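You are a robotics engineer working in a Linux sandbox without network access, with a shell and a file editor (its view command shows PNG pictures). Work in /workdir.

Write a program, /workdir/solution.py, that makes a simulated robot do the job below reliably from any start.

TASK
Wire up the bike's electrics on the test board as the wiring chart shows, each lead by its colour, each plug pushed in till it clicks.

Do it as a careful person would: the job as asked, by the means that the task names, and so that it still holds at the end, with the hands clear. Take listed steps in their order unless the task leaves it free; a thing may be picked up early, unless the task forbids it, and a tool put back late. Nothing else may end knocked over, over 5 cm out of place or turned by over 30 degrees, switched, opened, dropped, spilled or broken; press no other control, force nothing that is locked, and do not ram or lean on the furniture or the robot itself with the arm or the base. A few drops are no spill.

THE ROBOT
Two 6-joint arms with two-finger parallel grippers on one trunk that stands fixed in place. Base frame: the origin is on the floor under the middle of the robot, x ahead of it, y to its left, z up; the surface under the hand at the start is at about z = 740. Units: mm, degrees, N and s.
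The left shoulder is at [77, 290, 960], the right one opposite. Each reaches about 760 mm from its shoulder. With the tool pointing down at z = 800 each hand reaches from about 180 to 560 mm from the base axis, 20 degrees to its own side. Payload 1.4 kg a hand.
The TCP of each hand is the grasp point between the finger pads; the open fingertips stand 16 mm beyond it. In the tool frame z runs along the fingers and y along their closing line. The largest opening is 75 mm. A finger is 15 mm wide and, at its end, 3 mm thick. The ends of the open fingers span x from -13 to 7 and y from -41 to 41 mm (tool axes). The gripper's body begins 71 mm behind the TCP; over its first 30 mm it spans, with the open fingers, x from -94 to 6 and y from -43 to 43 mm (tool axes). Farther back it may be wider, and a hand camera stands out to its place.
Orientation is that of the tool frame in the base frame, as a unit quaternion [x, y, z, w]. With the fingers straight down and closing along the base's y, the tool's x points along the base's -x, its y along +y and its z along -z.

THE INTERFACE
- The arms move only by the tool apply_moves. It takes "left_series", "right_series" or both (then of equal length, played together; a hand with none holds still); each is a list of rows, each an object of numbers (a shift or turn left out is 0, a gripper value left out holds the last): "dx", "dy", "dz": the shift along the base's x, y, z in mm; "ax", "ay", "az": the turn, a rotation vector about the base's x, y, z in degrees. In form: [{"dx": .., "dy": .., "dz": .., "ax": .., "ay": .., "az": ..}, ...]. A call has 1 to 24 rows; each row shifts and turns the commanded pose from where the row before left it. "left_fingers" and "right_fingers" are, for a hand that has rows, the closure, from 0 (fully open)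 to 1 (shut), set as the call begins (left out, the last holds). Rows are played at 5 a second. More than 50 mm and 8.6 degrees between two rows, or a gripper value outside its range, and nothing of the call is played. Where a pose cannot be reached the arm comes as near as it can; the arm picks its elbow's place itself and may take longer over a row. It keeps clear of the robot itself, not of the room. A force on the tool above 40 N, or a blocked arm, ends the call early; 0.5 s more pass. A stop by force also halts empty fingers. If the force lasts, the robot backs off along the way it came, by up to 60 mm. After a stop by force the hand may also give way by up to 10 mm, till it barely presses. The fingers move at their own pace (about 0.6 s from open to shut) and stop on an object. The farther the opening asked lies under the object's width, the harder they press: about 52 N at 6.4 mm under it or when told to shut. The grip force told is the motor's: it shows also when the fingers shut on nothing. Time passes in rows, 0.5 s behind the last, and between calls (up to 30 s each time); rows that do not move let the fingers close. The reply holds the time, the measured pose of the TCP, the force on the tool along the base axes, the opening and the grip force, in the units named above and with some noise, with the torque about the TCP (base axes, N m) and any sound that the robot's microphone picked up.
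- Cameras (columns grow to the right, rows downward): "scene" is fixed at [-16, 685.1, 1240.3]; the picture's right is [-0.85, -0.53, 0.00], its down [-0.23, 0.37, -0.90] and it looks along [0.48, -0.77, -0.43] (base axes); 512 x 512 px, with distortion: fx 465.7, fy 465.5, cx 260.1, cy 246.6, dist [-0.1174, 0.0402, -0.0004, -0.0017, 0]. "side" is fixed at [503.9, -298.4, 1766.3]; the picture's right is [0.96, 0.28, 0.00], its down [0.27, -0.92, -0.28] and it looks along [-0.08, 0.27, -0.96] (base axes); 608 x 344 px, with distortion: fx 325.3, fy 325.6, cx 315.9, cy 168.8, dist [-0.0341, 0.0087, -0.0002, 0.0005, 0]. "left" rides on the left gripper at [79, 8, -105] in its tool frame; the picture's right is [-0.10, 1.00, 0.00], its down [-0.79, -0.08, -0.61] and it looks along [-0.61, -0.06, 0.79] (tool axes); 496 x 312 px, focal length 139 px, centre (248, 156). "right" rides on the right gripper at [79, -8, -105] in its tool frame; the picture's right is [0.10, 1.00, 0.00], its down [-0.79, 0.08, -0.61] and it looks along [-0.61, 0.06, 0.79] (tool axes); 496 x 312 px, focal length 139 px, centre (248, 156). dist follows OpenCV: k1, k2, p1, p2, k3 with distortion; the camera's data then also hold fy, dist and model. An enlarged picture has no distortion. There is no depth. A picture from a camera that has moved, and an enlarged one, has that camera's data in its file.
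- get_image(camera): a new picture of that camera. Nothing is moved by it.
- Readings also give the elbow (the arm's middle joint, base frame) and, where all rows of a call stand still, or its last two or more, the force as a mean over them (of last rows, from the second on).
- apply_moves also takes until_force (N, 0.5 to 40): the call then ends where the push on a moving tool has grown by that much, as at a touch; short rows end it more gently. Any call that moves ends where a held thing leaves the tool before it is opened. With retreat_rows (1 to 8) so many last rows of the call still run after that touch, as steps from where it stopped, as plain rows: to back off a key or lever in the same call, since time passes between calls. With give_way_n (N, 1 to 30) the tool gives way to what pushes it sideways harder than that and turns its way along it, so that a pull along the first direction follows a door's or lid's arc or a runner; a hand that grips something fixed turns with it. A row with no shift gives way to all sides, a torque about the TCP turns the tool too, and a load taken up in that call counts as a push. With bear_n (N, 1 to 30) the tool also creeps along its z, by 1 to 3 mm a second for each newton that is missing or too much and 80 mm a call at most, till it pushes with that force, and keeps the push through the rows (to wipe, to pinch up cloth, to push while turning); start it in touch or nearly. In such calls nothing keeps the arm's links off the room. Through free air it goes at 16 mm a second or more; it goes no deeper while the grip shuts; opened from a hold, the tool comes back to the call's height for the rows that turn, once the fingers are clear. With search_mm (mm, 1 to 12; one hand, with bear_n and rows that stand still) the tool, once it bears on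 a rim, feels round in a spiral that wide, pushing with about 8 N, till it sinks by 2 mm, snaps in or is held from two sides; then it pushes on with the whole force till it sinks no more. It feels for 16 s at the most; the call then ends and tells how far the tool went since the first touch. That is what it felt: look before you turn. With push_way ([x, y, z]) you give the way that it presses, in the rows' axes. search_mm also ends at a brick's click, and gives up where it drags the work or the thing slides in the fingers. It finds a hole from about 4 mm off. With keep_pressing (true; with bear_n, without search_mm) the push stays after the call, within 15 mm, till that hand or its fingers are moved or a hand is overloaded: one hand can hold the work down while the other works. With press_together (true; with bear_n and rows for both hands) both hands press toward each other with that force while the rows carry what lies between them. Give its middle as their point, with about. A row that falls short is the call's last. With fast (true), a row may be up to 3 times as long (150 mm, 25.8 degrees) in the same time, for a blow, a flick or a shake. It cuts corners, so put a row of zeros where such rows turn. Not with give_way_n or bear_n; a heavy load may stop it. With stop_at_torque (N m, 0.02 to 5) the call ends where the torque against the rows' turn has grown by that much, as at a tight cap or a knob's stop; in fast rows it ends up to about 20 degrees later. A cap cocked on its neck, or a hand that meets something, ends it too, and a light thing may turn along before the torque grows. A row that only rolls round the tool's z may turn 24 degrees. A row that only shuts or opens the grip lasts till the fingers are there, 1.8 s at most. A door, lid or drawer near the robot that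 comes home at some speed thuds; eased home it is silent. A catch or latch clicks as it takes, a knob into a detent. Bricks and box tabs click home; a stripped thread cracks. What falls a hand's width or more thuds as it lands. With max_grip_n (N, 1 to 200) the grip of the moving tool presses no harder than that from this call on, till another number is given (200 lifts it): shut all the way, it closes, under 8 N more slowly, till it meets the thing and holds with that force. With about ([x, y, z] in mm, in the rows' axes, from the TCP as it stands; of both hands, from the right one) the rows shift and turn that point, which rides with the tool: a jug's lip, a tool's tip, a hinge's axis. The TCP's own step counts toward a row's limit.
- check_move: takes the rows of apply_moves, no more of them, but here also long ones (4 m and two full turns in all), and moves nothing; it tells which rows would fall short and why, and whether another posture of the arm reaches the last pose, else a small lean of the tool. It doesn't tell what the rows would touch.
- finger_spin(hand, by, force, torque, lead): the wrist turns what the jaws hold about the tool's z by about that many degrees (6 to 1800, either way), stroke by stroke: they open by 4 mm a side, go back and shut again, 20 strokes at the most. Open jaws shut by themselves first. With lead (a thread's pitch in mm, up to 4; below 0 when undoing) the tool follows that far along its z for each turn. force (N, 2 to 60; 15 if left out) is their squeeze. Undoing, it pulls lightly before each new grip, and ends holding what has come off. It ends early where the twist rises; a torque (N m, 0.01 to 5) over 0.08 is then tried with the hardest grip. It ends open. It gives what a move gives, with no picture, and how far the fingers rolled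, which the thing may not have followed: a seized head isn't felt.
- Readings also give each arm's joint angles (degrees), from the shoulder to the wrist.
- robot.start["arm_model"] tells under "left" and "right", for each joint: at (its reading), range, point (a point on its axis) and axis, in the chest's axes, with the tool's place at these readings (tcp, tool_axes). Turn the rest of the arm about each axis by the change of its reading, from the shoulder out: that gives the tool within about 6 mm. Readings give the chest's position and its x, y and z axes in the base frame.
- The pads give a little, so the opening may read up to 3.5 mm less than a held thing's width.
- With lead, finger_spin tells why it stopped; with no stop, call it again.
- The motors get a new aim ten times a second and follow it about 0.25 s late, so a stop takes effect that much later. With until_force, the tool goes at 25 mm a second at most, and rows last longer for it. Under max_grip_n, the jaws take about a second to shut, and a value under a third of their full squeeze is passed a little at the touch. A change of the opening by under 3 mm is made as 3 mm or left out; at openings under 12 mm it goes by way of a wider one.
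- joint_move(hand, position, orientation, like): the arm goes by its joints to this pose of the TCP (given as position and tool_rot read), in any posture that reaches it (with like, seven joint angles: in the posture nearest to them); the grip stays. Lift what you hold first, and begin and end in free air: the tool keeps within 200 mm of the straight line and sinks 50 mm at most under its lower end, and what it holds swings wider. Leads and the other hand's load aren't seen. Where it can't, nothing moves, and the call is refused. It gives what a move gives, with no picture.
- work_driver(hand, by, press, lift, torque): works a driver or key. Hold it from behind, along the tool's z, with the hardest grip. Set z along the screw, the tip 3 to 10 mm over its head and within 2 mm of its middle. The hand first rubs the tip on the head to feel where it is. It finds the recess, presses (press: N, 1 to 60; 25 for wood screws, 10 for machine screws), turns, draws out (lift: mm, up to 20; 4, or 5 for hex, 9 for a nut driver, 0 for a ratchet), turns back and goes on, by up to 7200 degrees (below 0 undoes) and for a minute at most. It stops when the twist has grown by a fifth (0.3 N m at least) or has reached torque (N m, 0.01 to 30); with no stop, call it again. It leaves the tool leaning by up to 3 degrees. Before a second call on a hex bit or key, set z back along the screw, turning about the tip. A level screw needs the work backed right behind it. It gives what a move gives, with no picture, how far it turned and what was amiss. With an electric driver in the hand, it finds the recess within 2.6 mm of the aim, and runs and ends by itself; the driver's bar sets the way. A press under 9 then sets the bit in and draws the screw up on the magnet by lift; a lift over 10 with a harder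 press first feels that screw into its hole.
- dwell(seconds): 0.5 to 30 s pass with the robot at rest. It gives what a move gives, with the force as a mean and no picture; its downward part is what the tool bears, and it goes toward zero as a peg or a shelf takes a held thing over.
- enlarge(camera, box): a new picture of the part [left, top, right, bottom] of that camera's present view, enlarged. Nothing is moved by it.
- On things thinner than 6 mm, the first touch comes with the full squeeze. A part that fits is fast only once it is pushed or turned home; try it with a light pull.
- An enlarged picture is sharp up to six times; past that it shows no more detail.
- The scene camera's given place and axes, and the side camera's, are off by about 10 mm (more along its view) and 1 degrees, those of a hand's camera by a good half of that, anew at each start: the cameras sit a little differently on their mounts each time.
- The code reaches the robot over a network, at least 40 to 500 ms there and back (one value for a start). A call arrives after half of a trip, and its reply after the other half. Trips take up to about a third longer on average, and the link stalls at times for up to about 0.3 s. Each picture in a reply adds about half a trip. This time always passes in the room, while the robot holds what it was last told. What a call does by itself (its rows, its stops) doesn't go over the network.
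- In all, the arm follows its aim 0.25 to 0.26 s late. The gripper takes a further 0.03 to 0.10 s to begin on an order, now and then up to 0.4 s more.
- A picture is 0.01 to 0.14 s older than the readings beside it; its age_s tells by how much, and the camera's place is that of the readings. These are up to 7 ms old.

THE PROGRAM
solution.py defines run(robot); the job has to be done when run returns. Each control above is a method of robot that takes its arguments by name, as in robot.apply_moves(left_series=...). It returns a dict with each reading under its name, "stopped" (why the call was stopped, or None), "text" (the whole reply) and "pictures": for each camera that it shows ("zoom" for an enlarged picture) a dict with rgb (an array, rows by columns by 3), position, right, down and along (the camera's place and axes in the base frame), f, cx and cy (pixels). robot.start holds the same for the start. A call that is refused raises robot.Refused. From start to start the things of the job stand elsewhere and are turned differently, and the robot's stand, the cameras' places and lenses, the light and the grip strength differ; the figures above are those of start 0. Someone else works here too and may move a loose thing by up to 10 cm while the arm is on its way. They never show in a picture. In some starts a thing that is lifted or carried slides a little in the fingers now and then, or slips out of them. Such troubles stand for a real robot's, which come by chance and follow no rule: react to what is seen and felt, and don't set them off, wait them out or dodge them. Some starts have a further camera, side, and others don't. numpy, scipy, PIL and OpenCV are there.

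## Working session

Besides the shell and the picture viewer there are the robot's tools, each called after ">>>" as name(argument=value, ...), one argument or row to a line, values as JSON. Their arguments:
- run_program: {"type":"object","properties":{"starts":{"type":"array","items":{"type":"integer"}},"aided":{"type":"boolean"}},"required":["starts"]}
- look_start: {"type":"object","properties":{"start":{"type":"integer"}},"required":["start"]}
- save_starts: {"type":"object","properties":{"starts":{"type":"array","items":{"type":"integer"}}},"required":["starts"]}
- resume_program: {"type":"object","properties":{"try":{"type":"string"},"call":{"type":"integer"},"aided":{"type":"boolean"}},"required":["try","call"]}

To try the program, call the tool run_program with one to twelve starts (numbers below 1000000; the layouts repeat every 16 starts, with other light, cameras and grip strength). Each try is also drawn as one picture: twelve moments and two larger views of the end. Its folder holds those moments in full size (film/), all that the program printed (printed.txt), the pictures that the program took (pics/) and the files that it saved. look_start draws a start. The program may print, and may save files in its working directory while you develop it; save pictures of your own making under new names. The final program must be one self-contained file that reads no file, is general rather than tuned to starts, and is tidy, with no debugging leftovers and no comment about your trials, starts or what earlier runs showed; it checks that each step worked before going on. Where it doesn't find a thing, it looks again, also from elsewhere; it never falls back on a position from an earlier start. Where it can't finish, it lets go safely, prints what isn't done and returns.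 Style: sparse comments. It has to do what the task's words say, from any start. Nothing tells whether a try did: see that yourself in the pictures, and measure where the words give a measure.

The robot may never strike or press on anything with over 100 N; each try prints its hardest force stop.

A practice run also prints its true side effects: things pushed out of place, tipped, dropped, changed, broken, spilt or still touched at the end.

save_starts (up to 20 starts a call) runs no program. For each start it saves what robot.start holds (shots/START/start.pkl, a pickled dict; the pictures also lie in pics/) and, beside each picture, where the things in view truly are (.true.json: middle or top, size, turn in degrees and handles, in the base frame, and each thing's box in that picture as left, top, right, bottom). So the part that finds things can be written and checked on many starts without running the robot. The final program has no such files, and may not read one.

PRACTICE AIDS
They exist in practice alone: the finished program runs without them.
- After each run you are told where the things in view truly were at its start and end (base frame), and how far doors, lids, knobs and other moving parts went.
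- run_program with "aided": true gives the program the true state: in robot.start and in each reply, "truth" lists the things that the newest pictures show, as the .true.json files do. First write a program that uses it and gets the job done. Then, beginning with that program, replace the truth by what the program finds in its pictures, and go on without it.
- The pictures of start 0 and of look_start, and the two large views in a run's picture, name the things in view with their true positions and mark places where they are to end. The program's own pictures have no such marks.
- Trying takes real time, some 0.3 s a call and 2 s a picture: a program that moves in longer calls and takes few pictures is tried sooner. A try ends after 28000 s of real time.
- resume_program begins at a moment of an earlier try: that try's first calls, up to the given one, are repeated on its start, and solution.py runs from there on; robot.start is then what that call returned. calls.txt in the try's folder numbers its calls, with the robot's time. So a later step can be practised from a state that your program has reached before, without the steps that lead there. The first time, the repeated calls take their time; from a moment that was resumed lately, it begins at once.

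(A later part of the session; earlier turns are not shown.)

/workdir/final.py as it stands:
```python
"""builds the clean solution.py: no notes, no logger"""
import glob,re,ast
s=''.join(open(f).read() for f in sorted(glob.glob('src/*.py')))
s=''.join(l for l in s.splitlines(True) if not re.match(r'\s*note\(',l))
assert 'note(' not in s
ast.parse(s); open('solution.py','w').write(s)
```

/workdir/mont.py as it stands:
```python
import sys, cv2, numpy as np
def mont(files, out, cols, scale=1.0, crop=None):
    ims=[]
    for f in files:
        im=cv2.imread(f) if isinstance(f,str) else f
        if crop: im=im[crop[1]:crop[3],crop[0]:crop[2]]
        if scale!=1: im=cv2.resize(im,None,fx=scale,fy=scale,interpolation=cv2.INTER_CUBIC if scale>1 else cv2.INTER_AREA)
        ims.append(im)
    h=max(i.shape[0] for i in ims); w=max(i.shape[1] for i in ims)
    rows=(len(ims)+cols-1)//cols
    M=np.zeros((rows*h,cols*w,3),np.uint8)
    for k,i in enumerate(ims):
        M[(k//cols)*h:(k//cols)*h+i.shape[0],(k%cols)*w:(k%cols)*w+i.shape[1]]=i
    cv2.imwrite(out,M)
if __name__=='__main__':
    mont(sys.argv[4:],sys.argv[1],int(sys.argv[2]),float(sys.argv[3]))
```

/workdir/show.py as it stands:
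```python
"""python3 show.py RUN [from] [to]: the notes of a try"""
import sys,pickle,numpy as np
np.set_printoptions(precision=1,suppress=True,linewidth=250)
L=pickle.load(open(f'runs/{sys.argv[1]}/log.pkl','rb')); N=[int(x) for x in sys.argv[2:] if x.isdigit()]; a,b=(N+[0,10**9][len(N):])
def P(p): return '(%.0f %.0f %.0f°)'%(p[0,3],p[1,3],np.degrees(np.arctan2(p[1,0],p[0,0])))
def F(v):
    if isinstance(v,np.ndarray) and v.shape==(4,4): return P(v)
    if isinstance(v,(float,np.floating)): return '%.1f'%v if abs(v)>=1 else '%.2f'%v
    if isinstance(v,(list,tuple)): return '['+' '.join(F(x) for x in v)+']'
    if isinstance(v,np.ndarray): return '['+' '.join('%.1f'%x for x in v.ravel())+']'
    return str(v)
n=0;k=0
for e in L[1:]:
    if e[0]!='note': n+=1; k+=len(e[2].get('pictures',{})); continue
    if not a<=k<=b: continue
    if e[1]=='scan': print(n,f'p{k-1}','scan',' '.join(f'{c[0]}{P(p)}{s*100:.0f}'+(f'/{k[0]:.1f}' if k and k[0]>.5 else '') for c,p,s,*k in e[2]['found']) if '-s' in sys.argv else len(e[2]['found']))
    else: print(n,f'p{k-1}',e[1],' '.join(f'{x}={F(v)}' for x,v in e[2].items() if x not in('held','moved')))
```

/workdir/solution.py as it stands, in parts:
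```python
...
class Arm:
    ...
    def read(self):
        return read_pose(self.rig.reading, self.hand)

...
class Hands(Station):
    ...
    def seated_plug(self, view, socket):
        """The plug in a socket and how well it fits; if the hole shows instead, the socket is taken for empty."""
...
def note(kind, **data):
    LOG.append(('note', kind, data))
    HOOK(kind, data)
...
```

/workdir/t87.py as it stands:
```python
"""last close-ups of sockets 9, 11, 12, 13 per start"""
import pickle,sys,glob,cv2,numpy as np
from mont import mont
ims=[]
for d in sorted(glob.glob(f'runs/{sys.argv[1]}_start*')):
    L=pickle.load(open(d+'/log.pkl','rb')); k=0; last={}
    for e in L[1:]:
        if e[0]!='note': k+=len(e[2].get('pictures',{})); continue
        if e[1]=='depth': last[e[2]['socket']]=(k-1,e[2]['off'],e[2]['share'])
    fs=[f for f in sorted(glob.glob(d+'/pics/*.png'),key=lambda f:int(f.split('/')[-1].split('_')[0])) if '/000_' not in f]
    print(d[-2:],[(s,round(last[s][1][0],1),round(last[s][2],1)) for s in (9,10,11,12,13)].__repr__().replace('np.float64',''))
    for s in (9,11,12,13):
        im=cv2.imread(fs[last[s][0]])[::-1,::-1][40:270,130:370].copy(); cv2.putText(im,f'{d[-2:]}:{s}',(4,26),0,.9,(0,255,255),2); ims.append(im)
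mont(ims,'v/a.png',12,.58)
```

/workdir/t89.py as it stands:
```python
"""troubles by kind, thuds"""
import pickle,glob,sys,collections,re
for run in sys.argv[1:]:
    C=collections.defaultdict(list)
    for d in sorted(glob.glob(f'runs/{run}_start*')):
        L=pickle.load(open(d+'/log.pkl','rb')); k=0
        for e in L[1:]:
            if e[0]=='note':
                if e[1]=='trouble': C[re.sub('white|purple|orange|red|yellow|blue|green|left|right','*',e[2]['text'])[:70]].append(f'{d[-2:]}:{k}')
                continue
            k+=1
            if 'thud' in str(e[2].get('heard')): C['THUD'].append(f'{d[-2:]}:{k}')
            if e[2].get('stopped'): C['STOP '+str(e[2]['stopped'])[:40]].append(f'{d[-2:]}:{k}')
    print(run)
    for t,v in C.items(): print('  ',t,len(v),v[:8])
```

>>> run_program(
  starts=[84,85,86,87,88,89,90,91,92,93,96,108],
)

```text
start 84: the program ran to its end; ended at 825 s after 467 calls; force stops 0; side effects: none; picture: runs/056_start84/film.png
truly, at the start (base frame, mm): white lead middle [296.0, -27.0, 742.0]; white plug middle [402.0, 15.0, 746.0], turned -81.0 degrees; white plug middle [409.0, -32.0, 746.0], turned -81.0 degrees; purple lead middle [257.0, -363.0, 742.0]; purple plug middle [368.0, -341.0, 746.0], turned -91.0 degrees; purple plug middle [367.0, -389.0, 746.0], turned -91.0 degrees; orange lead middle [265.0, 209.0, 742.0]; orange plug middle [377.0, 221.0, 746.0], turned -96.0 degrees; orange plug middle [372.0, 173.0, 746.0], turned -96.0 degrees; red lead middle [316.0, -214.0, 742.0]; red plug middle [429.0, -217.0, 746.0], turned -103.0 degrees; red plug middle [418.0, -263.0, 746.0], turned -103.0 degrees; yellow lead middle [280.0, 129.0, 742.0]; yellow plug middle [393.0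, 128.0, 746.0], turned -103.0 degrees; yellow plug middle [382.0, 81.0, 746.0], turned -103.0 degrees; blue lead middle [312.0, -480.0, 742.0]
truly, at the end (base frame, mm): white lead middle [388.0, 104.0, 763.0]; white plug middle [479.0, 228.0, 778.0], turned -90.0 degrees; white plug middle [479.0, -16.0, 778.0], turned -89.0 degrees; purple lead middle [371.0, 102.0, 757.0]; purple plug middle [479.0, 138.0, 778.0], turned -90.0 degrees; purple plug middle [479.0, 70.0, 778.0], turned -90.0 degrees; orange lead middle [375.0, -47.0, 757.0]; orange plug middle [479.0, 27.0, 778.0], turned -90.0 degrees; orange plug middle [479.0, -120.0, 778.0], turned -90.0 degrees; red lead middle [374.0, -154.0, 759.0]; red plug middle [479.0, -77.0, 778.0], turned -89.0 degrees; red plug middle [479.0, -228.0, 778.0], turned -89.0 degrees; yellow lead middle [375.0, -260.0, 757.0]; yellow plug middle [479.0, -185.0, 778.0], turned -89.0 degrees; yellow plug middle [479.0, -334.0, 777.0], turned -89.0 degrees; blue lead middle [374.0, -366.0, 759.0]
All leads are plugged in.

start 85: the program ran to its end; ended at 772 s after 483 calls; force stops 0; side effects: none; picture: runs/056_start85/film.png
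truly, at the start (base frame, mm): white lead middle [336.0, 169.0, 742.0]; white plug middle [449.0, 155.0, 746.0], turned -110.0 degrees; white plug middle [432.0, 110.0, 746.0], turned -110.0 degrees; purple lead middle [395.0, -161.0, 742.0]; purple plug middle [498.0, -206.0, 746.0], turned -125.0 degrees; purple plug middle [470.0, -245.0, 746.0], turned -125.0 degrees; orange lead middle [384.0, 396.0, 742.0]; orange plug middle [497.0, 385.0, 746.0], turned -108.0 degrees; orange plug middle [482.0, 339.0, 746.0], turned -108.0 degrees; red lead middle [252.0, -29.0, 741.0]; red plug middle [364.0, -45.0, 746.0], turned -110.0 degrees; red plug middle [348.0, -90.0, 746.0], turned -110.0 degrees; yellow lead middle [336.0, 240.0, 742.0]; yellow plug middle [448.0, 258.0, 746.0], turned -93.0 degrees; yellow plug middle [446.0, 210.0, 746.0], turned -93.0 degrees; blue lead middle [349.0, -338.0, 742.0]
truly, at the end (base frame, mm): white lead middle [438.0, 253.0, 763.0]; white plug middle [529.0, 378.0, 777.0], turned -90.0 degrees; white plug middle [529.0, 134.0, 778.0], turned -90.0 degrees; purple lead middle [421.0, 254.0, 758.0]; purple plug middle [529.0, 288.0, 777.0], turned -90.0 degrees; purple plug middle [529.0, 220.0, 779.0], turned -90.0 degrees; orange lead middle [425.0, 105.0, 758.0]; orange plug middle [529.0, 177.0, 778.0], turned -90.0 degrees; orange plug middle [529.0, 30.0, 778.0], turned -90.0 degrees; red lead middle [425.0, -3.0, 757.0]; red plug middle [529.0, 73.0, 778.0], turned -90.0 degrees; red plug middle [529.0, -78.0, 778.0], turned -90.0 degrees; yellow lead middle [425.0, -109.0, 759.0]; yellow plug middle [529.0, -35.0, 778.0], turned -90.0 degrees; yellow plug middle [529.0, -184.0, 778.0], turned -90.0 degrees; blue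 lead middle [425.0, -216.0, 758.0]
All leads are plugged in.

start 86: the program ran to its end; ended at 909 s after 576 calls; force stops 0; side effects: none; picture: runs/056_start86/film.png
truly, at the start (base frame, mm): white lead middle [384.0, -28.0, 742.0]; white plug middle [472.0, 44.0, 746.0], turned -63.0 degrees; white plug middle [494.0, 1.0, 746.0], turned -63.0 degrees; purple lead middle [308.0, -252.0, 742.0]; purple plug middle [414.0, -214.0, 746.0], turned -83.0 degrees; purple plug middle [420.0, -262.0, 746.0], turned -83.0 degrees; orange lead middle [349.0, 329.0, 742.0]; orange plug middle [459.0, 305.0, 746.0], turned -115.0 degrees; orange plug middle [439.0, 261.0, 746.0], turned -115.0 degrees; red lead middle [368.0, -178.0, 742.0]; red plug middle [478.0, -150.0, 746.0], turned -88.0 degrees; red plug middle [479.0, -198.0, 746.0], turned -88.0 degrees; yellow lead middle [355.0, 128.0, 742.0]; yellow plug middle [467.0, 139.0, 746.0], turned -96.0 degrees; yellow plug middle [462.0, 92.0, 746.0], turned -96.0 degrees; blue lead middle [385.0, -382.0, 742.0]
truly, at the end (base frame, mm): white lead middle [438.0, 156.0, 762.0]; white plug middle [529.0, 278.0, 778.0], turned -90.0 degrees; white plug middle [529.0, 34.0, 778.0], turned -90.0 degrees; purple lead middle [421.0, 154.0, 756.0]; purple plug middle [529.0, 188.0, 778.0], turned -90.0 degrees; purple plug middle [529.0, 120.0, 778.0], turned -90.0 degrees; orange lead middle [425.0, 6.0, 759.0]; orange plug middle [529.0, 77.0, 778.0], turned -90.0 degrees; orange plug middle [529.0, -70.0, 777.0], turned -91.0 degrees; red lead middle [425.0, -103.0, 757.0]; red plug middle [529.0, -27.0, 778.0], turned -90.0 degrees; red plug middle [529.0, -178.0, 778.0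], turned -90.0 degrees; yellow lead middle [425.0, -211.0, 759.0]; yellow plug middle [529.0, -135.0, 778.0], turned -90.0 degrees; yellow plug middle [528.0, -284.0, 779.0], turned -89.0 degrees; blue lead middle [425.0, -315.0, 758.0]
All leads are plugged in.

start 87: the program ran to its end; ended at 981 s after 542 calls; force stops 0; side effects: none; picture: runs/056_start87/film.png
truly, at the start (base frame, mm): white lead middle [362.0, 41.0, 743.0]; white plug middle [477.0, 48.0, 746.0], turned -93.0 degrees; white plug middle [465.0, 9.0, 746.0], turned -95.0 degrees; purple lead middle [258.0, -325.0, 742.0]; purple plug middle [352.0, -263.0, 746.0], turned -69.0 degrees; purple plug middle [369.0, -308.0, 746.0], turned -69.0 degrees; orange lead middle [334.0, 334.0, 742.0]; orange plug middle [443.0, 303.0, 746.0], turned -118.0 degrees; orange plug middle [420.0, 261.0, 746.0], turned -118.0 degrees; red lead middle [301.0, -124.0, 742.0]; red plug middle [411.0, -152.0, 746.0], turned -117.0 degrees; red plug middle [389.0, -195.0, 746.0], turned -117.0 degrees; yellow lead middle [362.0, 169.0, 742.0]; yellow plug middle [473.0, 187.0, 746.0], turned -93.0 degrees; yellow plug middle [470.0, 139.0, 746.0], turned -93.0 degrees; blue lead middle [280.0, -461.0, 742.0]
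truly, at the end (base frame, mm): white lead middle [439.0, 156.0, 757.0]; white plug middle [529.0, 278.0, 778.0], turned -90.0 degrees; white plug middle [529.0, 35.0, 777.0], turned -91.0 degrees; purple lead middle [421.0, 158.0, 758.0]; purple plug middle [529.0, 188.0, 778.0], turned -90.0 degrees; purple plug middle [529.0, 120.0, 778.0], turned -91.0 degrees; orange lead middle [424.0, 5.0, 759.0]; orange plug middle [529.0, 77.0, 777.0], turned -91.0 degrees; orange plug middle [529.0, -69.0, 778.0], turned -93.0 degrees; red lead middle [425.0, -101.0, 757.0]; red plug middle [529.0, -27.0, 778.0], turned -90.0 degrees; red plug middle [529.0, -178.0, 777.0], turned -90.0 degrees; yellow lead middle [425.0, -211.0, 758.0]; yellow plug middle [529.0, -135.0, 778.0], turned -90.0 degrees; yellow plug middle [529.0, -283.0, 778.0], turned -90.0 degrees; blue lead middle [424.0, -315.0, 758.0]
All leads are plugged in.

start 88: the program ran to its end; ended at 863 s after 504 calls; force stops 0; side effects: none; picture: runs/056_start88/film.png
truly, at the start (base frame, mm): white lead middle [309.0, 160.0, 742.0]; white plug middle [422.0, 151.0, 746.0], turned -107.0 degrees; white plug middle [409.0, 105.0, 746.0], turned -107.0 degrees; purple lead middle [296.0, -180.0, 744.0]; purple plug middle [403.0, -220.0, 746.0], turned -124.0 degrees; purple plug middle [374.0, -259.0, 746.0], turned -121.0 degrees; orange lead middle [283.0, 389.0, 742.0]; orange plug middle [395.0, 400.0, 746.0], turned -96.0 degrees; orange plug middle [390.0, 352.0, 746.0], turned -96.0 degrees; red lead middle [270.0, -152.0, 743.0]; red plug middle [361.0, -90.0, 746.0], turned -71.0 degrees; red plug middle [386.0, -137.0, 746.0], turned -75.0 degrees; yellow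 lead middle [299.0, 241.0, 742.0]; yellow plug middle [404.0, 283.0, 746.0], turned -81.0 degrees; yellow plug middle [412.0, 235.0, 746.0], turned -81.0 degrees; blue lead middle [305.0, -333.0, 742.0]
truly, at the end (base frame, mm): white lead middle [389.0, 256.0, 758.0]; white plug middle [479.0, 378.0, 778.0], turned -90.0 degrees; white plug middle [479.0, 134.0, 778.0], turned -90.0 degrees; purple lead middle [374.0, 259.0, 769.0]; purple plug middle [479.0, 288.0, 778.0], turned 90.0 degrees; purple plug middle [479.0, 220.0, 778.0], turned -38.0 degrees; orange lead middle [375.0, 104.0, 759.0]; orange plug middle [479.0, 177.0, 778.0], turned -90.0 degrees; orange plug middle [479.0, 30.0, 778.0], turned -90.0 degrees; red lead middle [375.0, -4.0, 757.0]; red plug middle [479.0, 73.0, 777.0], turned -90.0 degrees; red plug middle [479.0, -78.0, 778.0], turned -90.0 degrees; yellow lead middle [375.0, -109.0, 758.0]; yellow plug middle [479.0, -35.0, 777.0], turned -90.0 degrees; yellow plug middle [479.0, -183.0, 778.0], turned -90.0 degrees; blue lead middle [374.0, -216.0, 758.0]
All leads are plugged in.

start 89: the program ran to its end; ended at 819 s after 481 calls; force stops 0; side effects: none; picture: runs/056_start89/film.png
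truly, at the start (base frame, mm): white lead middle [342.0, 54.0, 742.0]; white plug middle [450.0, 80.0, 746.0], turned -88.0 degrees; white plug middle [454.0, 40.0, 746.0], turned -91.0 degrees; purple lead middle [377.0, -309.0, 742.0]; purple plug middle [489.0, -304.0, 746.0], turned -100.0 degrees; purple plug middle [481.0, -352.0, 746.0], turned -100.0 degrees; orange lead middle [363.0, 309.0, 742.0]; orange plug middle [476.0, 317.0, 746.0], turned -98.0 degrees; orange plug middle [469.0, 270.0, 746.0], turned -98.0 degrees; red lead middle [388.0, -187.0, 742.0]; red plug middle [500.0, -174.0, 746.0], turned -96.0 degrees; red plug middle [495.0, -222.0, 746.0], turned -96.0 degrees; yellow lead middle [345.0, 123.0, 742.0]; yellow plug middle [450.0, 174.0, 746.0], turned -73.0 degrees; yellow plug middle [454.0, 129.0, 746.0], turned -76.0 degrees; blue lead middle [333.0, -421.0, 742.0]
truly, at the end (base frame, mm): white lead middle [439.0, 157.0, 759.0]; white plug middle [529.0, 278.0, 778.0], turned -90.0 degrees; white plug middle [529.0, 34.0, 778.0], turned -90.0 degrees; purple lead middle [421.0, 154.0, 758.0]; purple plug middle [529.0, 188.0, 778.0], turned -90.0 degrees; purple plug middle [529.0, 120.0, 778.0], turned -91.0 degrees; orange lead middle [425.0, 5.0, 758.0]; orange plug middle [529.0, 77.0, 777.0], turned -90.0 degrees; orange plug middle [529.0, -70.0, 778.0], turned -91.0 degrees; red lead middle [425.0, -101.0, 757.0]; red plug middle [529.0, -27.0, 778.0], turned -90.0 degrees; red plug middle [529.0, -178.0, 778.0], turned -90.0 degrees; yellow lead middle [425.0, -210.0, 758.0]; yellow plug middle [529.0, -135.0, 778.0], turned -90.0 degrees; yellow plug middle [529.0, -283.0, 778.0], turned -90.0 degrees; blue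 lead middle [424.0, -315.0, 758.0]
All leads are plugged in.

start 90: the program ran to its end; ended at 710 s after 490 calls; force stops 0; side effects: none; picture: runs/056_start90/film.png
truly, at the start (base frame, mm): white lead middle [340.0, 152.0, 742.0]; white plug middle [451.0, 173.0, 746.0], turned -91.0 degrees; white plug middle [450.0, 125.0, 746.0], turned -91.0 degrees; purple lead middle [245.0, -276.0, 742.0]; purple plug middle [345.0, -222.0, 746.0], turned -74.0 degrees; purple plug middle [358.0, -268.0, 746.0], turned -74.0 degrees; orange lead middle [297.0, 385.0, 742.0]; orange plug middle [409.0, 388.0, 746.0], turned -101.0 degrees; orange plug middle [401.0, 341.0, 746.0], turned -101.0 degrees; red lead middle [280.0, -112.0, 742.0]; red plug middle [389.0, -80.0, 746.0], turned -86.0 degrees; red plug middle [392.0, -128.0, 746.0], turned -86.0 degrees; yellow lead middle [324.0, 301.0, 742.0]; yellow plug middle [434.0, 274.0, 746.0], turned -116.0 degrees; yellow plug middle [413.0, 231.0, 746.0], turned -116.0 degrees; blue lead middle [309.0, -352.0, 742.0]
truly, at the end (base frame, mm): white lead middle [388.0, 255.0, 762.0]; white plug middle [479.0, 378.0, 778.0], turned -90.0 degrees; white plug middle [479.0, 134.0, 777.0], turned -91.0 degrees; purple lead middle [372.0, 253.0, 755.0]; purple plug middle [479.0, 288.0, 777.0], turned -90.0 degrees; purple plug middle [479.0, 220.0, 778.0], turned -90.0 degrees; orange lead middle [375.0, 104.0, 758.0]; orange plug middle [479.0, 177.0, 778.0], turned -90.0 degrees; orange plug middle [479.0, 30.0, 778.0], turned -90.0 degrees; red lead middle [375.0, -4.0, 758.0]; red plug middle [479.0, 73.0, 778.0], turned -89.0 degrees; red plug middle [479.0, -78.0, 779.0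], turned -90.0 degrees; yellow lead middle [375.0, -109.0, 759.0]; yellow plug middle [479.0, -35.0, 778.0], turned -90.0 degrees; yellow plug middle [479.0, -183.0, 779.0], turned -90.0 degrees; blue lead middle [374.0, -215.0, 759.0]
All leads are plugged in.

start 91: the program ran to its end; ended at 925 s after 530 calls; force stops 0; side effects: none; picture: runs/056_start91/film.png
truly, at the start (base frame, mm): white lead middle [385.0, 16.0, 742.0]; white plug middle [498.0, 23.0, 746.0], turned -99.0 degrees; white plug middle [491.0, -25.0, 746.0], turned -99.0 degrees; purple lead middle [263.0, -410.0, 742.0]; purple plug middle [339.0, -324.0, 746.0], turned -53.0 degrees; purple plug middle [364.0, -363.0, 746.0], turned -55.0 degrees; orange lead middle [385.0, 294.0, 742.0]; orange plug middle [500.0, 282.0, 746.0], turned -115.0 degrees; orange plug middle [479.0, 238.0, 746.0], turned -115.0 degrees; red lead middle [383.0, -229.0, 742.0]; red plug middle [494.0, -205.0, 746.0], turned -90.0 degrees; red plug middle [493.0, -253.0, 746.0], turned -90.0 degrees; yellow lead middle [393.0, 124.0, 742.0]; yellow plug middle [504.0, 148.0, 746.0], turned -90.0 degrees; yellow plug middle [504.0, 100.0, 746.0], turned -90.0 degrees; blue lead middle [338.0, -464.0, 744.0]
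truly, at the end (base frame, mm): white lead middle [439.0, 104.0, 757.0]; white plug middle [529.0, 228.0, 778.0], turned -90.0 degrees; white plug middle [529.0, -16.0, 778.0], turned -90.0 degrees; purple lead middle [430.0, 71.0, 762.0]; purple plug middle [529.0, 138.0, 778.0], turned -179.0 degrees; purple plug middle [529.0, 69.0, 778.0], turned -87.0 degrees; orange lead middle [425.0, -52.0, 759.0]; orange plug middle [529.0, 27.0, 778.0], turned -90.0 degrees; orange plug middle [529.0, -120.0, 778.0], turned -90.0 degrees; red lead middle [425.0, -153.0, 757.0]; red plug middle [529.0, -77.0, 778.0], turned -90.0 degrees; red plug middle [529.0, -228.0, 778.0], turned -90.0 degrees; yellow lead middle [425.0, -261.0, 758.0]; yellow plug middle [529.0, -185.0, 778.0], turned -89.0 degrees; yellow plug middle [529.0, -333.0, 778.0], turned -90.0 degrees; blue lead middle [440.0, -366.0, 760.0]
All leads are plugged in.

start 92: the program ran to its end; ended at 850 s after 520 calls; force stops 0; side effects: none; picture: runs/056_start92/film.png
truly, at the start (base frame, mm): white lead middle [363.0, 73.0, 743.0]; white plug middle [468.0, 45.0, 746.0], turned -121.0 degrees; white plug middle [452.0, -2.0, 746.0], turned -117.0 degrees; purple lead middle [290.0, -343.0, 742.0]; purple plug middle [386.0, -283.0, 746.0], turned -70.0 degrees; purple plug middle [402.0, -329.0, 746.0], turned -70.0 degrees; orange lead middle [323.0, 235.0, 742.0]; orange plug middle [421.0, 292.0, 746.0], turned -72.0 degrees; orange plug middle [436.0, 246.0, 746.0], turned -72.0 degrees; red lead middle [357.0, -206.0, 742.0]; red plug middle [470.0, -213.0, 746.0], turned -106.0 degrees; red plug middle [457.0, -259.0, 746.0], turned -106.0 degrees; yellow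 lead middle [328.0, 93.0, 744.0]; yellow plug middle [432.0, 136.0, 747.0], turned -82.0 degrees; yellow plug middle [441.0, 86.0, 747.0], turned -81.0 degrees; blue lead middle [382.0, -436.0, 742.0]
truly, at the end (base frame, mm): white lead middle [461.0, 155.0, 764.0]; white plug middle [529.0, 278.0, 777.0], turned 168.0 degrees; white plug middle [529.0, 35.0, 778.0], turned 89.0 degrees; purple lead middle [421.0, 157.0, 758.0]; purple plug middle [529.0, 188.0, 778.0], turned -90.0 degrees; purple plug middle [529.0, 120.0, 778.0], turned -91.0 degrees; orange lead middle [425.0, 6.0, 759.0]; orange plug middle [529.0, 77.0, 778.0], turned -90.0 degrees; orange plug middle [529.0, -70.0, 777.0], turned -91.0 degrees; red lead middle [425.0, -103.0, 757.0]; red plug middle [529.0, -27.0, 778.0], turned -90.0 degrees; red plug middle [529.0, -178.0, 778.0], turned -90.0 degrees; yellow lead middle [425.0, -210.0, 758.0]; yellow plug middle [529.0, -135.0, 778.0], turned -89.0 degrees; yellow plug middle [529.0, -283.0, 778.0], turned -90.0 degrees; blue lead middle [424.0, -316.0, 760.0]
All leads are plugged in.

start 93: the program ran to its end; ended at 847 s after 551 calls; force stops 0; side effects: none; picture: runs/056_start93/film.png
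truly, at the start (base frame, mm): white lead middle [341.0, 23.0, 742.0]; white plug middle [451.0, 33.0, 746.0], turned -97.0 degrees; white plug middle [452.0, -9.0, 746.0], turned -94.0 degrees; purple lead middle [280.0, -234.0, 742.0]; purple plug middle [388.0, -267.0, 746.0], turned -119.0 degrees; purple plug middle [365.0, -309.0, 746.0], turned -119.0 degrees; orange lead middle [350.0, 254.0, 742.0]; orange plug middle [453.0, 298.0, 746.0], turned -79.0 degrees; orange plug middle [463.0, 251.0, 746.0], turned -79.0 degrees; red lead middle [279.0, -124.0, 743.0]; red plug middle [394.0, -104.0, 746.0], turned -93.0 degrees; red plug middle [384.0, -149.0, 746.0], turned -85.0 degrees; yellow lead middle [347.0, 75.0, 744.0]; yellow plug middle [451.0, 120.0, 746.0], turned -74.0 degrees; yellow plug middle [457.0, 80.0, 746.0], turned -75.0 degrees; blue lead middle [303.0, -470.0, 742.0]
truly, at the end (base frame, mm): white lead middle [438.0, 156.0, 763.0]; white plug middle [529.0, 278.0, 778.0], turned -90.0 degrees; white plug middle [529.0, 34.0, 778.0], turned -90.0 degrees; purple lead middle [421.0, 155.0, 758.0]; purple plug middle [529.0, 188.0, 778.0], turned -90.0 degrees; purple plug middle [529.0, 120.0, 778.0], turned -90.0 degrees; orange lead middle [425.0, 3.0, 758.0]; orange plug middle [529.0, 77.0, 778.0], turned -90.0 degrees; orange plug middle [529.0, -70.0, 778.0], turned -90.0 degrees; red lead middle [425.0, -102.0, 758.0]; red plug middle [529.0, -27.0, 777.0], turned -90.0 degrees; red plug middle [529.0, -178.0, 778.0], turned -90.0 degrees; yellow lead middle [425.0, -210.0, 758.0]; yellow plug middle [529.0, -135.0, 778.0], turned -90.0 degrees; yellow plug middle [529.0, -283.0, 778.0], turned -90.0 degrees; blue lead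 middle [424.0, -314.0, 758.0]
All leads are plugged in.

start 96: the program ran to its end; ended at 1014 s after 553 calls; force stops 0; side effects: none; picture: runs/056_start96/film.png
truly, at the start (base frame, mm): white lead middle [337.0, 112.0, 742.0]; white plug middle [452.0, 122.0, 746.0], turned -103.0 degrees; white plug middle [441.0, 75.0, 746.0], turned -103.0 degrees; purple lead middle [289.0, -199.0, 742.0]; purple plug middle [393.0, -244.0, 746.0], turned -128.0 degrees; purple plug middle [363.0, -283.0, 746.0], turned -120.0 degrees; orange lead middle [279.0, 268.0, 743.0]; orange plug middle [389.0, 295.0, 746.0], turned -87.0 degrees; orange plug middle [384.0, 278.0, 746.0], turned -71.0 degrees; red lead middle [257.0, -178.0, 744.0]; red plug middle [359.0, -145.0, 746.0], turned -92.0 degrees; red plug middle [374.0, -199.0, 747.0], turned -90.0 degrees; yellow lead middle [266.0, 199.0, 742.0]; yellow plug middle [378.0, 189.0, 746.0], turned -104.0 degrees; yellow plug middle [364.0, 143.0, 746.0], turned -109.0 degrees; blue lead middle [333.0, -325.0, 742.0]
truly, at the end (base frame, mm): white lead middle [392.0, 199.0, 764.0]; white plug middle [479.0, 328.0, 779.0], turned -90.0 degrees; white plug middle [479.0, 84.0, 778.0], turned 52.0 degrees; purple lead middle [372.0, 202.0, 754.0]; purple plug middle [479.0, 238.0, 777.0], turned -90.0 degrees; purple plug middle [479.0, 170.0, 777.0], turned -90.0 degrees; orange lead middle [375.0, 54.0, 758.0]; orange plug middle [479.0, 127.0, 778.0], turned -90.0 degrees; orange plug middle [479.0, -20.0, 778.0], turned -90.0 degrees; red lead middle [375.0, -52.0, 757.0]; red plug middle [479.0, 23.0, 778.0], turned -89.0 degrees; red plug middle [479.0, -128.0, 778.0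], turned -90.0 degrees; yellow lead middle [375.0, -158.0, 758.0]; yellow plug middle [479.0, -85.0, 777.0], turned -90.0 degrees; yellow plug middle [479.0, -234.0, 778.0], turned -90.0 degrees; blue lead middle [376.0, -276.0, 758.0]
All leads are plugged in.

start 108: the program ran to its end; ended at 745 s after 496 calls; force stops 0; side effects: none; picture: runs/056_start108/film.png
truly, at the start (base frame, mm): white lead middle [363.0, 73.0, 743.0]; white plug middle [468.0, 45.0, 746.0], turned -121.0 degrees; white plug middle [452.0, -2.0, 746.0], turned -117.0 degrees; purple lead middle [290.0, -343.0, 742.0]; purple plug middle [386.0, -283.0, 746.0], turned -70.0 degrees; purple plug middle [402.0, -329.0, 746.0], turned -70.0 degrees; orange lead middle [323.0, 235.0, 742.0]; orange plug middle [421.0, 292.0, 746.0], turned -72.0 degrees; orange plug middle [436.0, 246.0, 746.0], turned -72.0 degrees; red lead middle [357.0, -206.0, 742.0]; red plug middle [470.0, -213.0, 746.0], turned -106.0 degrees; red plug middle [457.0, -259.0, 746.0], turned -106.0 degrees; yellow lead middle [328.0, 93.0, 744.0]; yellow plug middle [432.0, 136.0, 747.0], turned -82.0 degrees; yellow plug middle [441.0, 86.0, 747.0], turned -81.0 degrees; blue lead middle [382.0, -436.0, 742.0]
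truly, at the end (base frame, mm): white lead middle [440.0, 156.0, 761.0]; white plug middle [529.0, 34.0, 778.0], turned 90.0 degrees; white plug middle [529.0, 278.0, 778.0], turned 90.0 degrees; purple lead middle [421.0, 157.0, 759.0]; purple plug middle [529.0, 188.0, 778.0], turned -90.0 degrees; purple plug middle [529.0, 120.0, 778.0], turned -91.0 degrees; orange lead middle [425.0, 6.0, 759.0]; orange plug middle [529.0, 77.0, 777.0], turned -90.0 degrees; orange plug middle [529.0, -70.0, 778.0], turned -91.0 degrees; red lead middle [425.0, -104.0, 757.0]; red plug middle [529.0, -27.0, 778.0], turned -90.0 degrees; red plug middle [529.0, -178.0, 777.0], turned -90.0 degrees; yellow lead middle [425.0, -210.0, 758.0]; yellow plug middle [529.0, -135.0, 778.0], turned -90.0 degrees; yellow plug middle [529.0, -283.0, 778.0], turned -90.0 degrees; blue lead middle [424.0, -316.0, 760.0]
All leads are plugged in.
```

```bash
cd /workdir && cp -r src src_056; python3 t89.py 056; for s in 84 85 86 87 88 89 90 91 92 93 96 108; do python3 show.py 056_start$s | grep -E " (snag|jammed|unplug|tug|rake|press|empty) " | awk -v s=$s '{printf "%s:%s:%s ", s,$1,$3} END{if(NR)print ""}'; done; python3 t87.py 056
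```

```text
056
   something lies on or beside the * plug 13 ['08:211', '86:408', '86:414', '86:464', '87:381', '88:79', '90:433', '91:210']
   the * plug did not go in 2 ['86:89', '88:105']
   the * plug lies otherwise than expected 1 ['87:99']
   the fingers did not get down beside the * plug 7 ['91:230', '91:247', '91:331', '92:239', '92:249', '96:330', '96:342']
   no * plug there 2 ['93:452', '96:439']
86:418:unplug 
91:251:tug 
93:456:unplug 
96:419:tug 96:441:tug 
08 [(9, (-0.3), 1.0), (10, (-0.5), 1.0), (11, (-0.4), 1.0), (12, (0.1), 1.0), (13, (-1.3), 1.0)]
84 [(9, (0.4), 1.0), (10, (-0.1), 1.0), (11, (0.1), 1.0), (12, (-0.1), 1.0), (13, (-1.5), 1.0)]
85 [(9, (0.8), 1.0), (10, (0.7), 1.0), (11, (0.6), 1.0), (12, (1.3), 1.0), (13, (1.3), 1.0)]
86 [(9, (0.1), 1.0), (10, (0.3), 1.0), (11, (0.6), 1.0), (12, (0.3), 1.0), (13, (-0.4), 1.0)]
87 [(9, (-1.0), 1.0), (10, (-1.0), 1.0), (11, (-0.5), 1.0), (12, (-0.6), 1.0), (13, (0.2), 1.0)]
88 [(9, (0.2), 1.0), (10, (1.0), 1.0), (11, (0.7), 1.0), (12, (0.5), 1.0), (13, (0.7), 1.0)]
89 [(9, (-0.0), 1.0), (10, (-0.0), 1.0), (11, (0.3), 1.0), (12, (-0.7), 1.0), (13, (-0.7), 1.0)]
90 [(9, (1.2), 1.0), (10, (1.7), 1.0), (11, (1.1), 1.0), (12, (0.1), 1.0), (13, (1.5), 1.0)]
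91 [(9, (0.4), 1.0), (10, (0.6), 1.0), (11, (-0.2), 1.0), (12, (0.3), 1.0), (13, (-0.7), 1.0)]
92 [(9, (-0.3), 1.0), (10, (-0.1), 1.0), (11, (-0.2), 1.0), (12, (0.7), 1.0), (13, (0.5), 1.0)]
93 [(9, (-0.0), 1.0), (10, (-0.3), 0.7), (11, (0.2), 1.0), (12, (-0.3), 1.0), (13, (-1.2), 1.0)]
96 [(9, (0.3), 1.0), (10, (0.5), 0.9), (11, (0.3), 1.0), (12, (0.6), 1.0), (13, (0.4), 1.0)]
```

View /workdir/v/a.png

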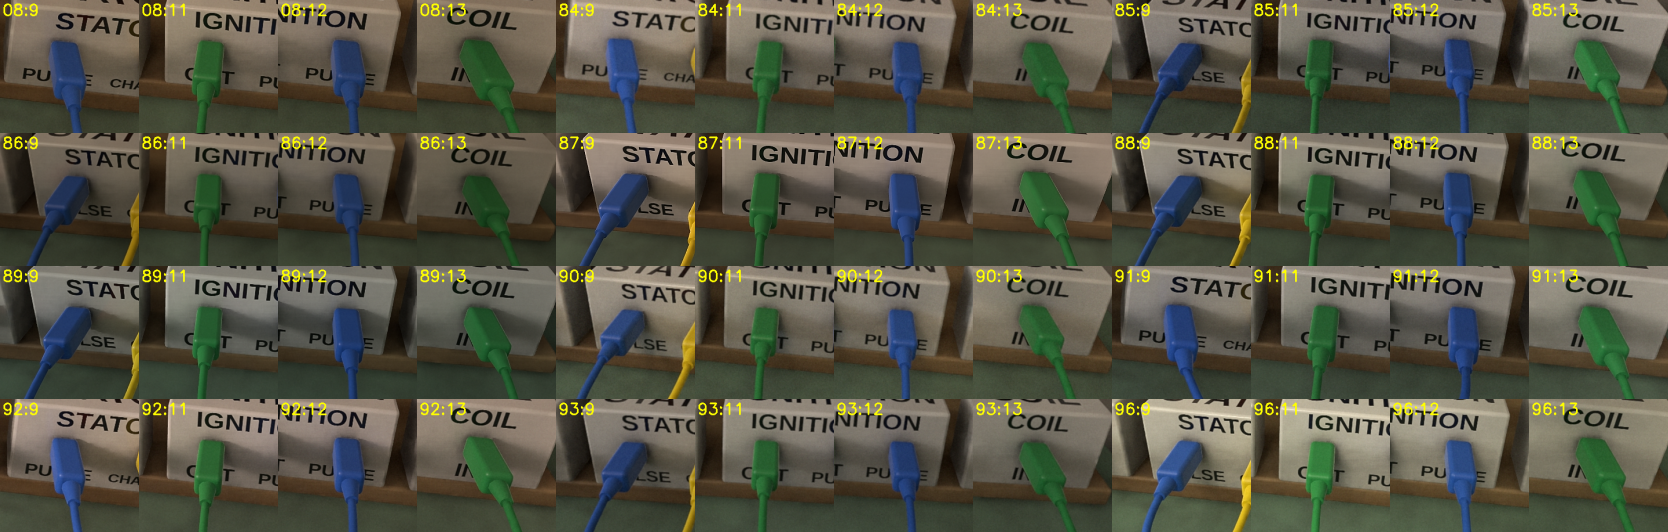

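```bash
cd /workdir && python3 final.py && cat > lint.py <<'E'
import ast,collections
src=open('solution.py').read(); T=ast.parse(src)
loads=collections.Counter([n.id for n in ast.walk(T) if isinstance(n,ast.Name) and isinstance(n.ctx,ast.Load)]+[n.attr for n in ast.walk(T) if isinstance(n,ast.Attribute) and isinstance(n.ctx,ast.Load)])
for n in ast.walk(T):
    if isinstance(n,(ast.FunctionDef,ast.ClassDef)) and not loads[n.name] and n.name not in('run','__init__'): print('unused def',n.name)
    if isinstance(n,(ast.Import,ast.ImportFrom)):
        for a in n.names:
            if not loads[a.asname or a.name]: print('unused import',a.name)
    if isinstance(n,ast.Attribute) and isinstance(n.ctx,ast.Store) and not loads[n.attr]: print('unused attr',n.attr)
    if isinstance(n,ast.FunctionDef):
        st={m.id for m in ast.walk(n) if isinstance(m,ast.Name) and isinstance(m.ctx,ast.Store)}|{a.arg for a in n.args.args}
        ld={m.id for m in ast.walk(n) if isinstance(m,ast.Name) and isinstance(m.ctx,ast.Load)}
        for v in st-ld-{'_','self'}: print('unused local',n.name,v)
for n in T.body:
    if isinstance(n,ast.Assign):
        for m in ast.walk(n):
            if isinstance(m,ast.Name) and isinstance(m.ctx,ast.Store) and not loads[m.id]: print('unused global',m.id)
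print(len(src.splitlines()),'lines; longest',max(map(len,src.splitlines())))
E
python3 lint.py; grep -n "#" solution.py | cut -c1-170; grep -n "print(\|open(\|pickle\|truth" solution.py | cut -c1-150; sed -n 221,245p src/10_base.py
```

```text
unused local check share
1765 lines; longest 148
21:# The board: sockets along its front, from the lamp's end.
26:# The fingertip corner that the hand camera sees outermost: x, y beyond the pad, z (tool frame).
419:            # Play in the joints shifts all of a picture's spots together.
453:# Hue and saturation of the leads once the socket blocks are taken as white.
456:# A plug: x along its pin, origin in the middle of its body.
698:    # The lead's own cord, lying across the plug, shows only beside it.
777:    # Room that the elbow and the wrist joints need beside the wall.
813:            # The hand camera has to stay in front of the robot's stand.
852:        # A stop leaves the robot with an aim that it doesn't tell; in free air that shows.
1057:# Points of the fingers' front edges, the gripper's body and its camera (tool frame).
1060:# What hangs from the fingers: the point of the tool that it hangs from, its length down to the pin, the tool's tilt when low,
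1061:# and how far to the left of the hand its end comes to lie.
1753:        print('Stopped:', trouble)
1759:        print('Not done: no lead is plugged in.')
1761:        print('Not done:', ', '.join(job.open_colours()))
1763:        print('Not pushed fully home:', ', '.join(job.chart[socket] for socket in job.proud))
1765:        print('All leads are plugged in.')

    def flat(self, pixels):
        return (np.asarray(pixels, float) - self.centre) / self.f

    def rays(self, pixels):
        xy = self.flat(pixels)
        return np.concatenate([xy, np.ones_like(xy[..., :1])], -1) @ self.camera[:3, :3].T

    def on_level(self, pixels, z):
        rays = self.rays(pixels)
        return self.camera[:3, 3] + rays * (z - self.camera[2, 3]) / np.minimum(rays[..., 2:], -1e-3)

    def grey(self):
        return cv2.cvtColor(self.rgb, cv2.COLOR_RGB2GRAY).astype(np.float32)


def read_pose(reading, hand):
    return pose(reading[hand + '_position'], Rotation.from_quat(reading[hand + '_tool_rot']).as_matrix())


def camera_pose(picture):
    axes = np.c_[picture['right'], picture['down'], picture['along']]
    return pose(picture['position'], Rotation.from_matrix(axes).as_matrix())
```

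```bash
cd /workdir && python3 - <<'E'
s=open('final.py').read()
s=s.replace("assert 'note(' not in s","s=s.replace('plug, share = self.seated_plug(','plug, _ = self.seated_plug(')\nassert 'note(' not in s")
open('final.py','w').write(s)
E
python3 final.py && python3 lint.py && cp solution.py solution_final_a.py && md5sum solution.py
```

```text
1765 lines; longest 148
43863d64058c1c15d08177e264292484  solution.py
```

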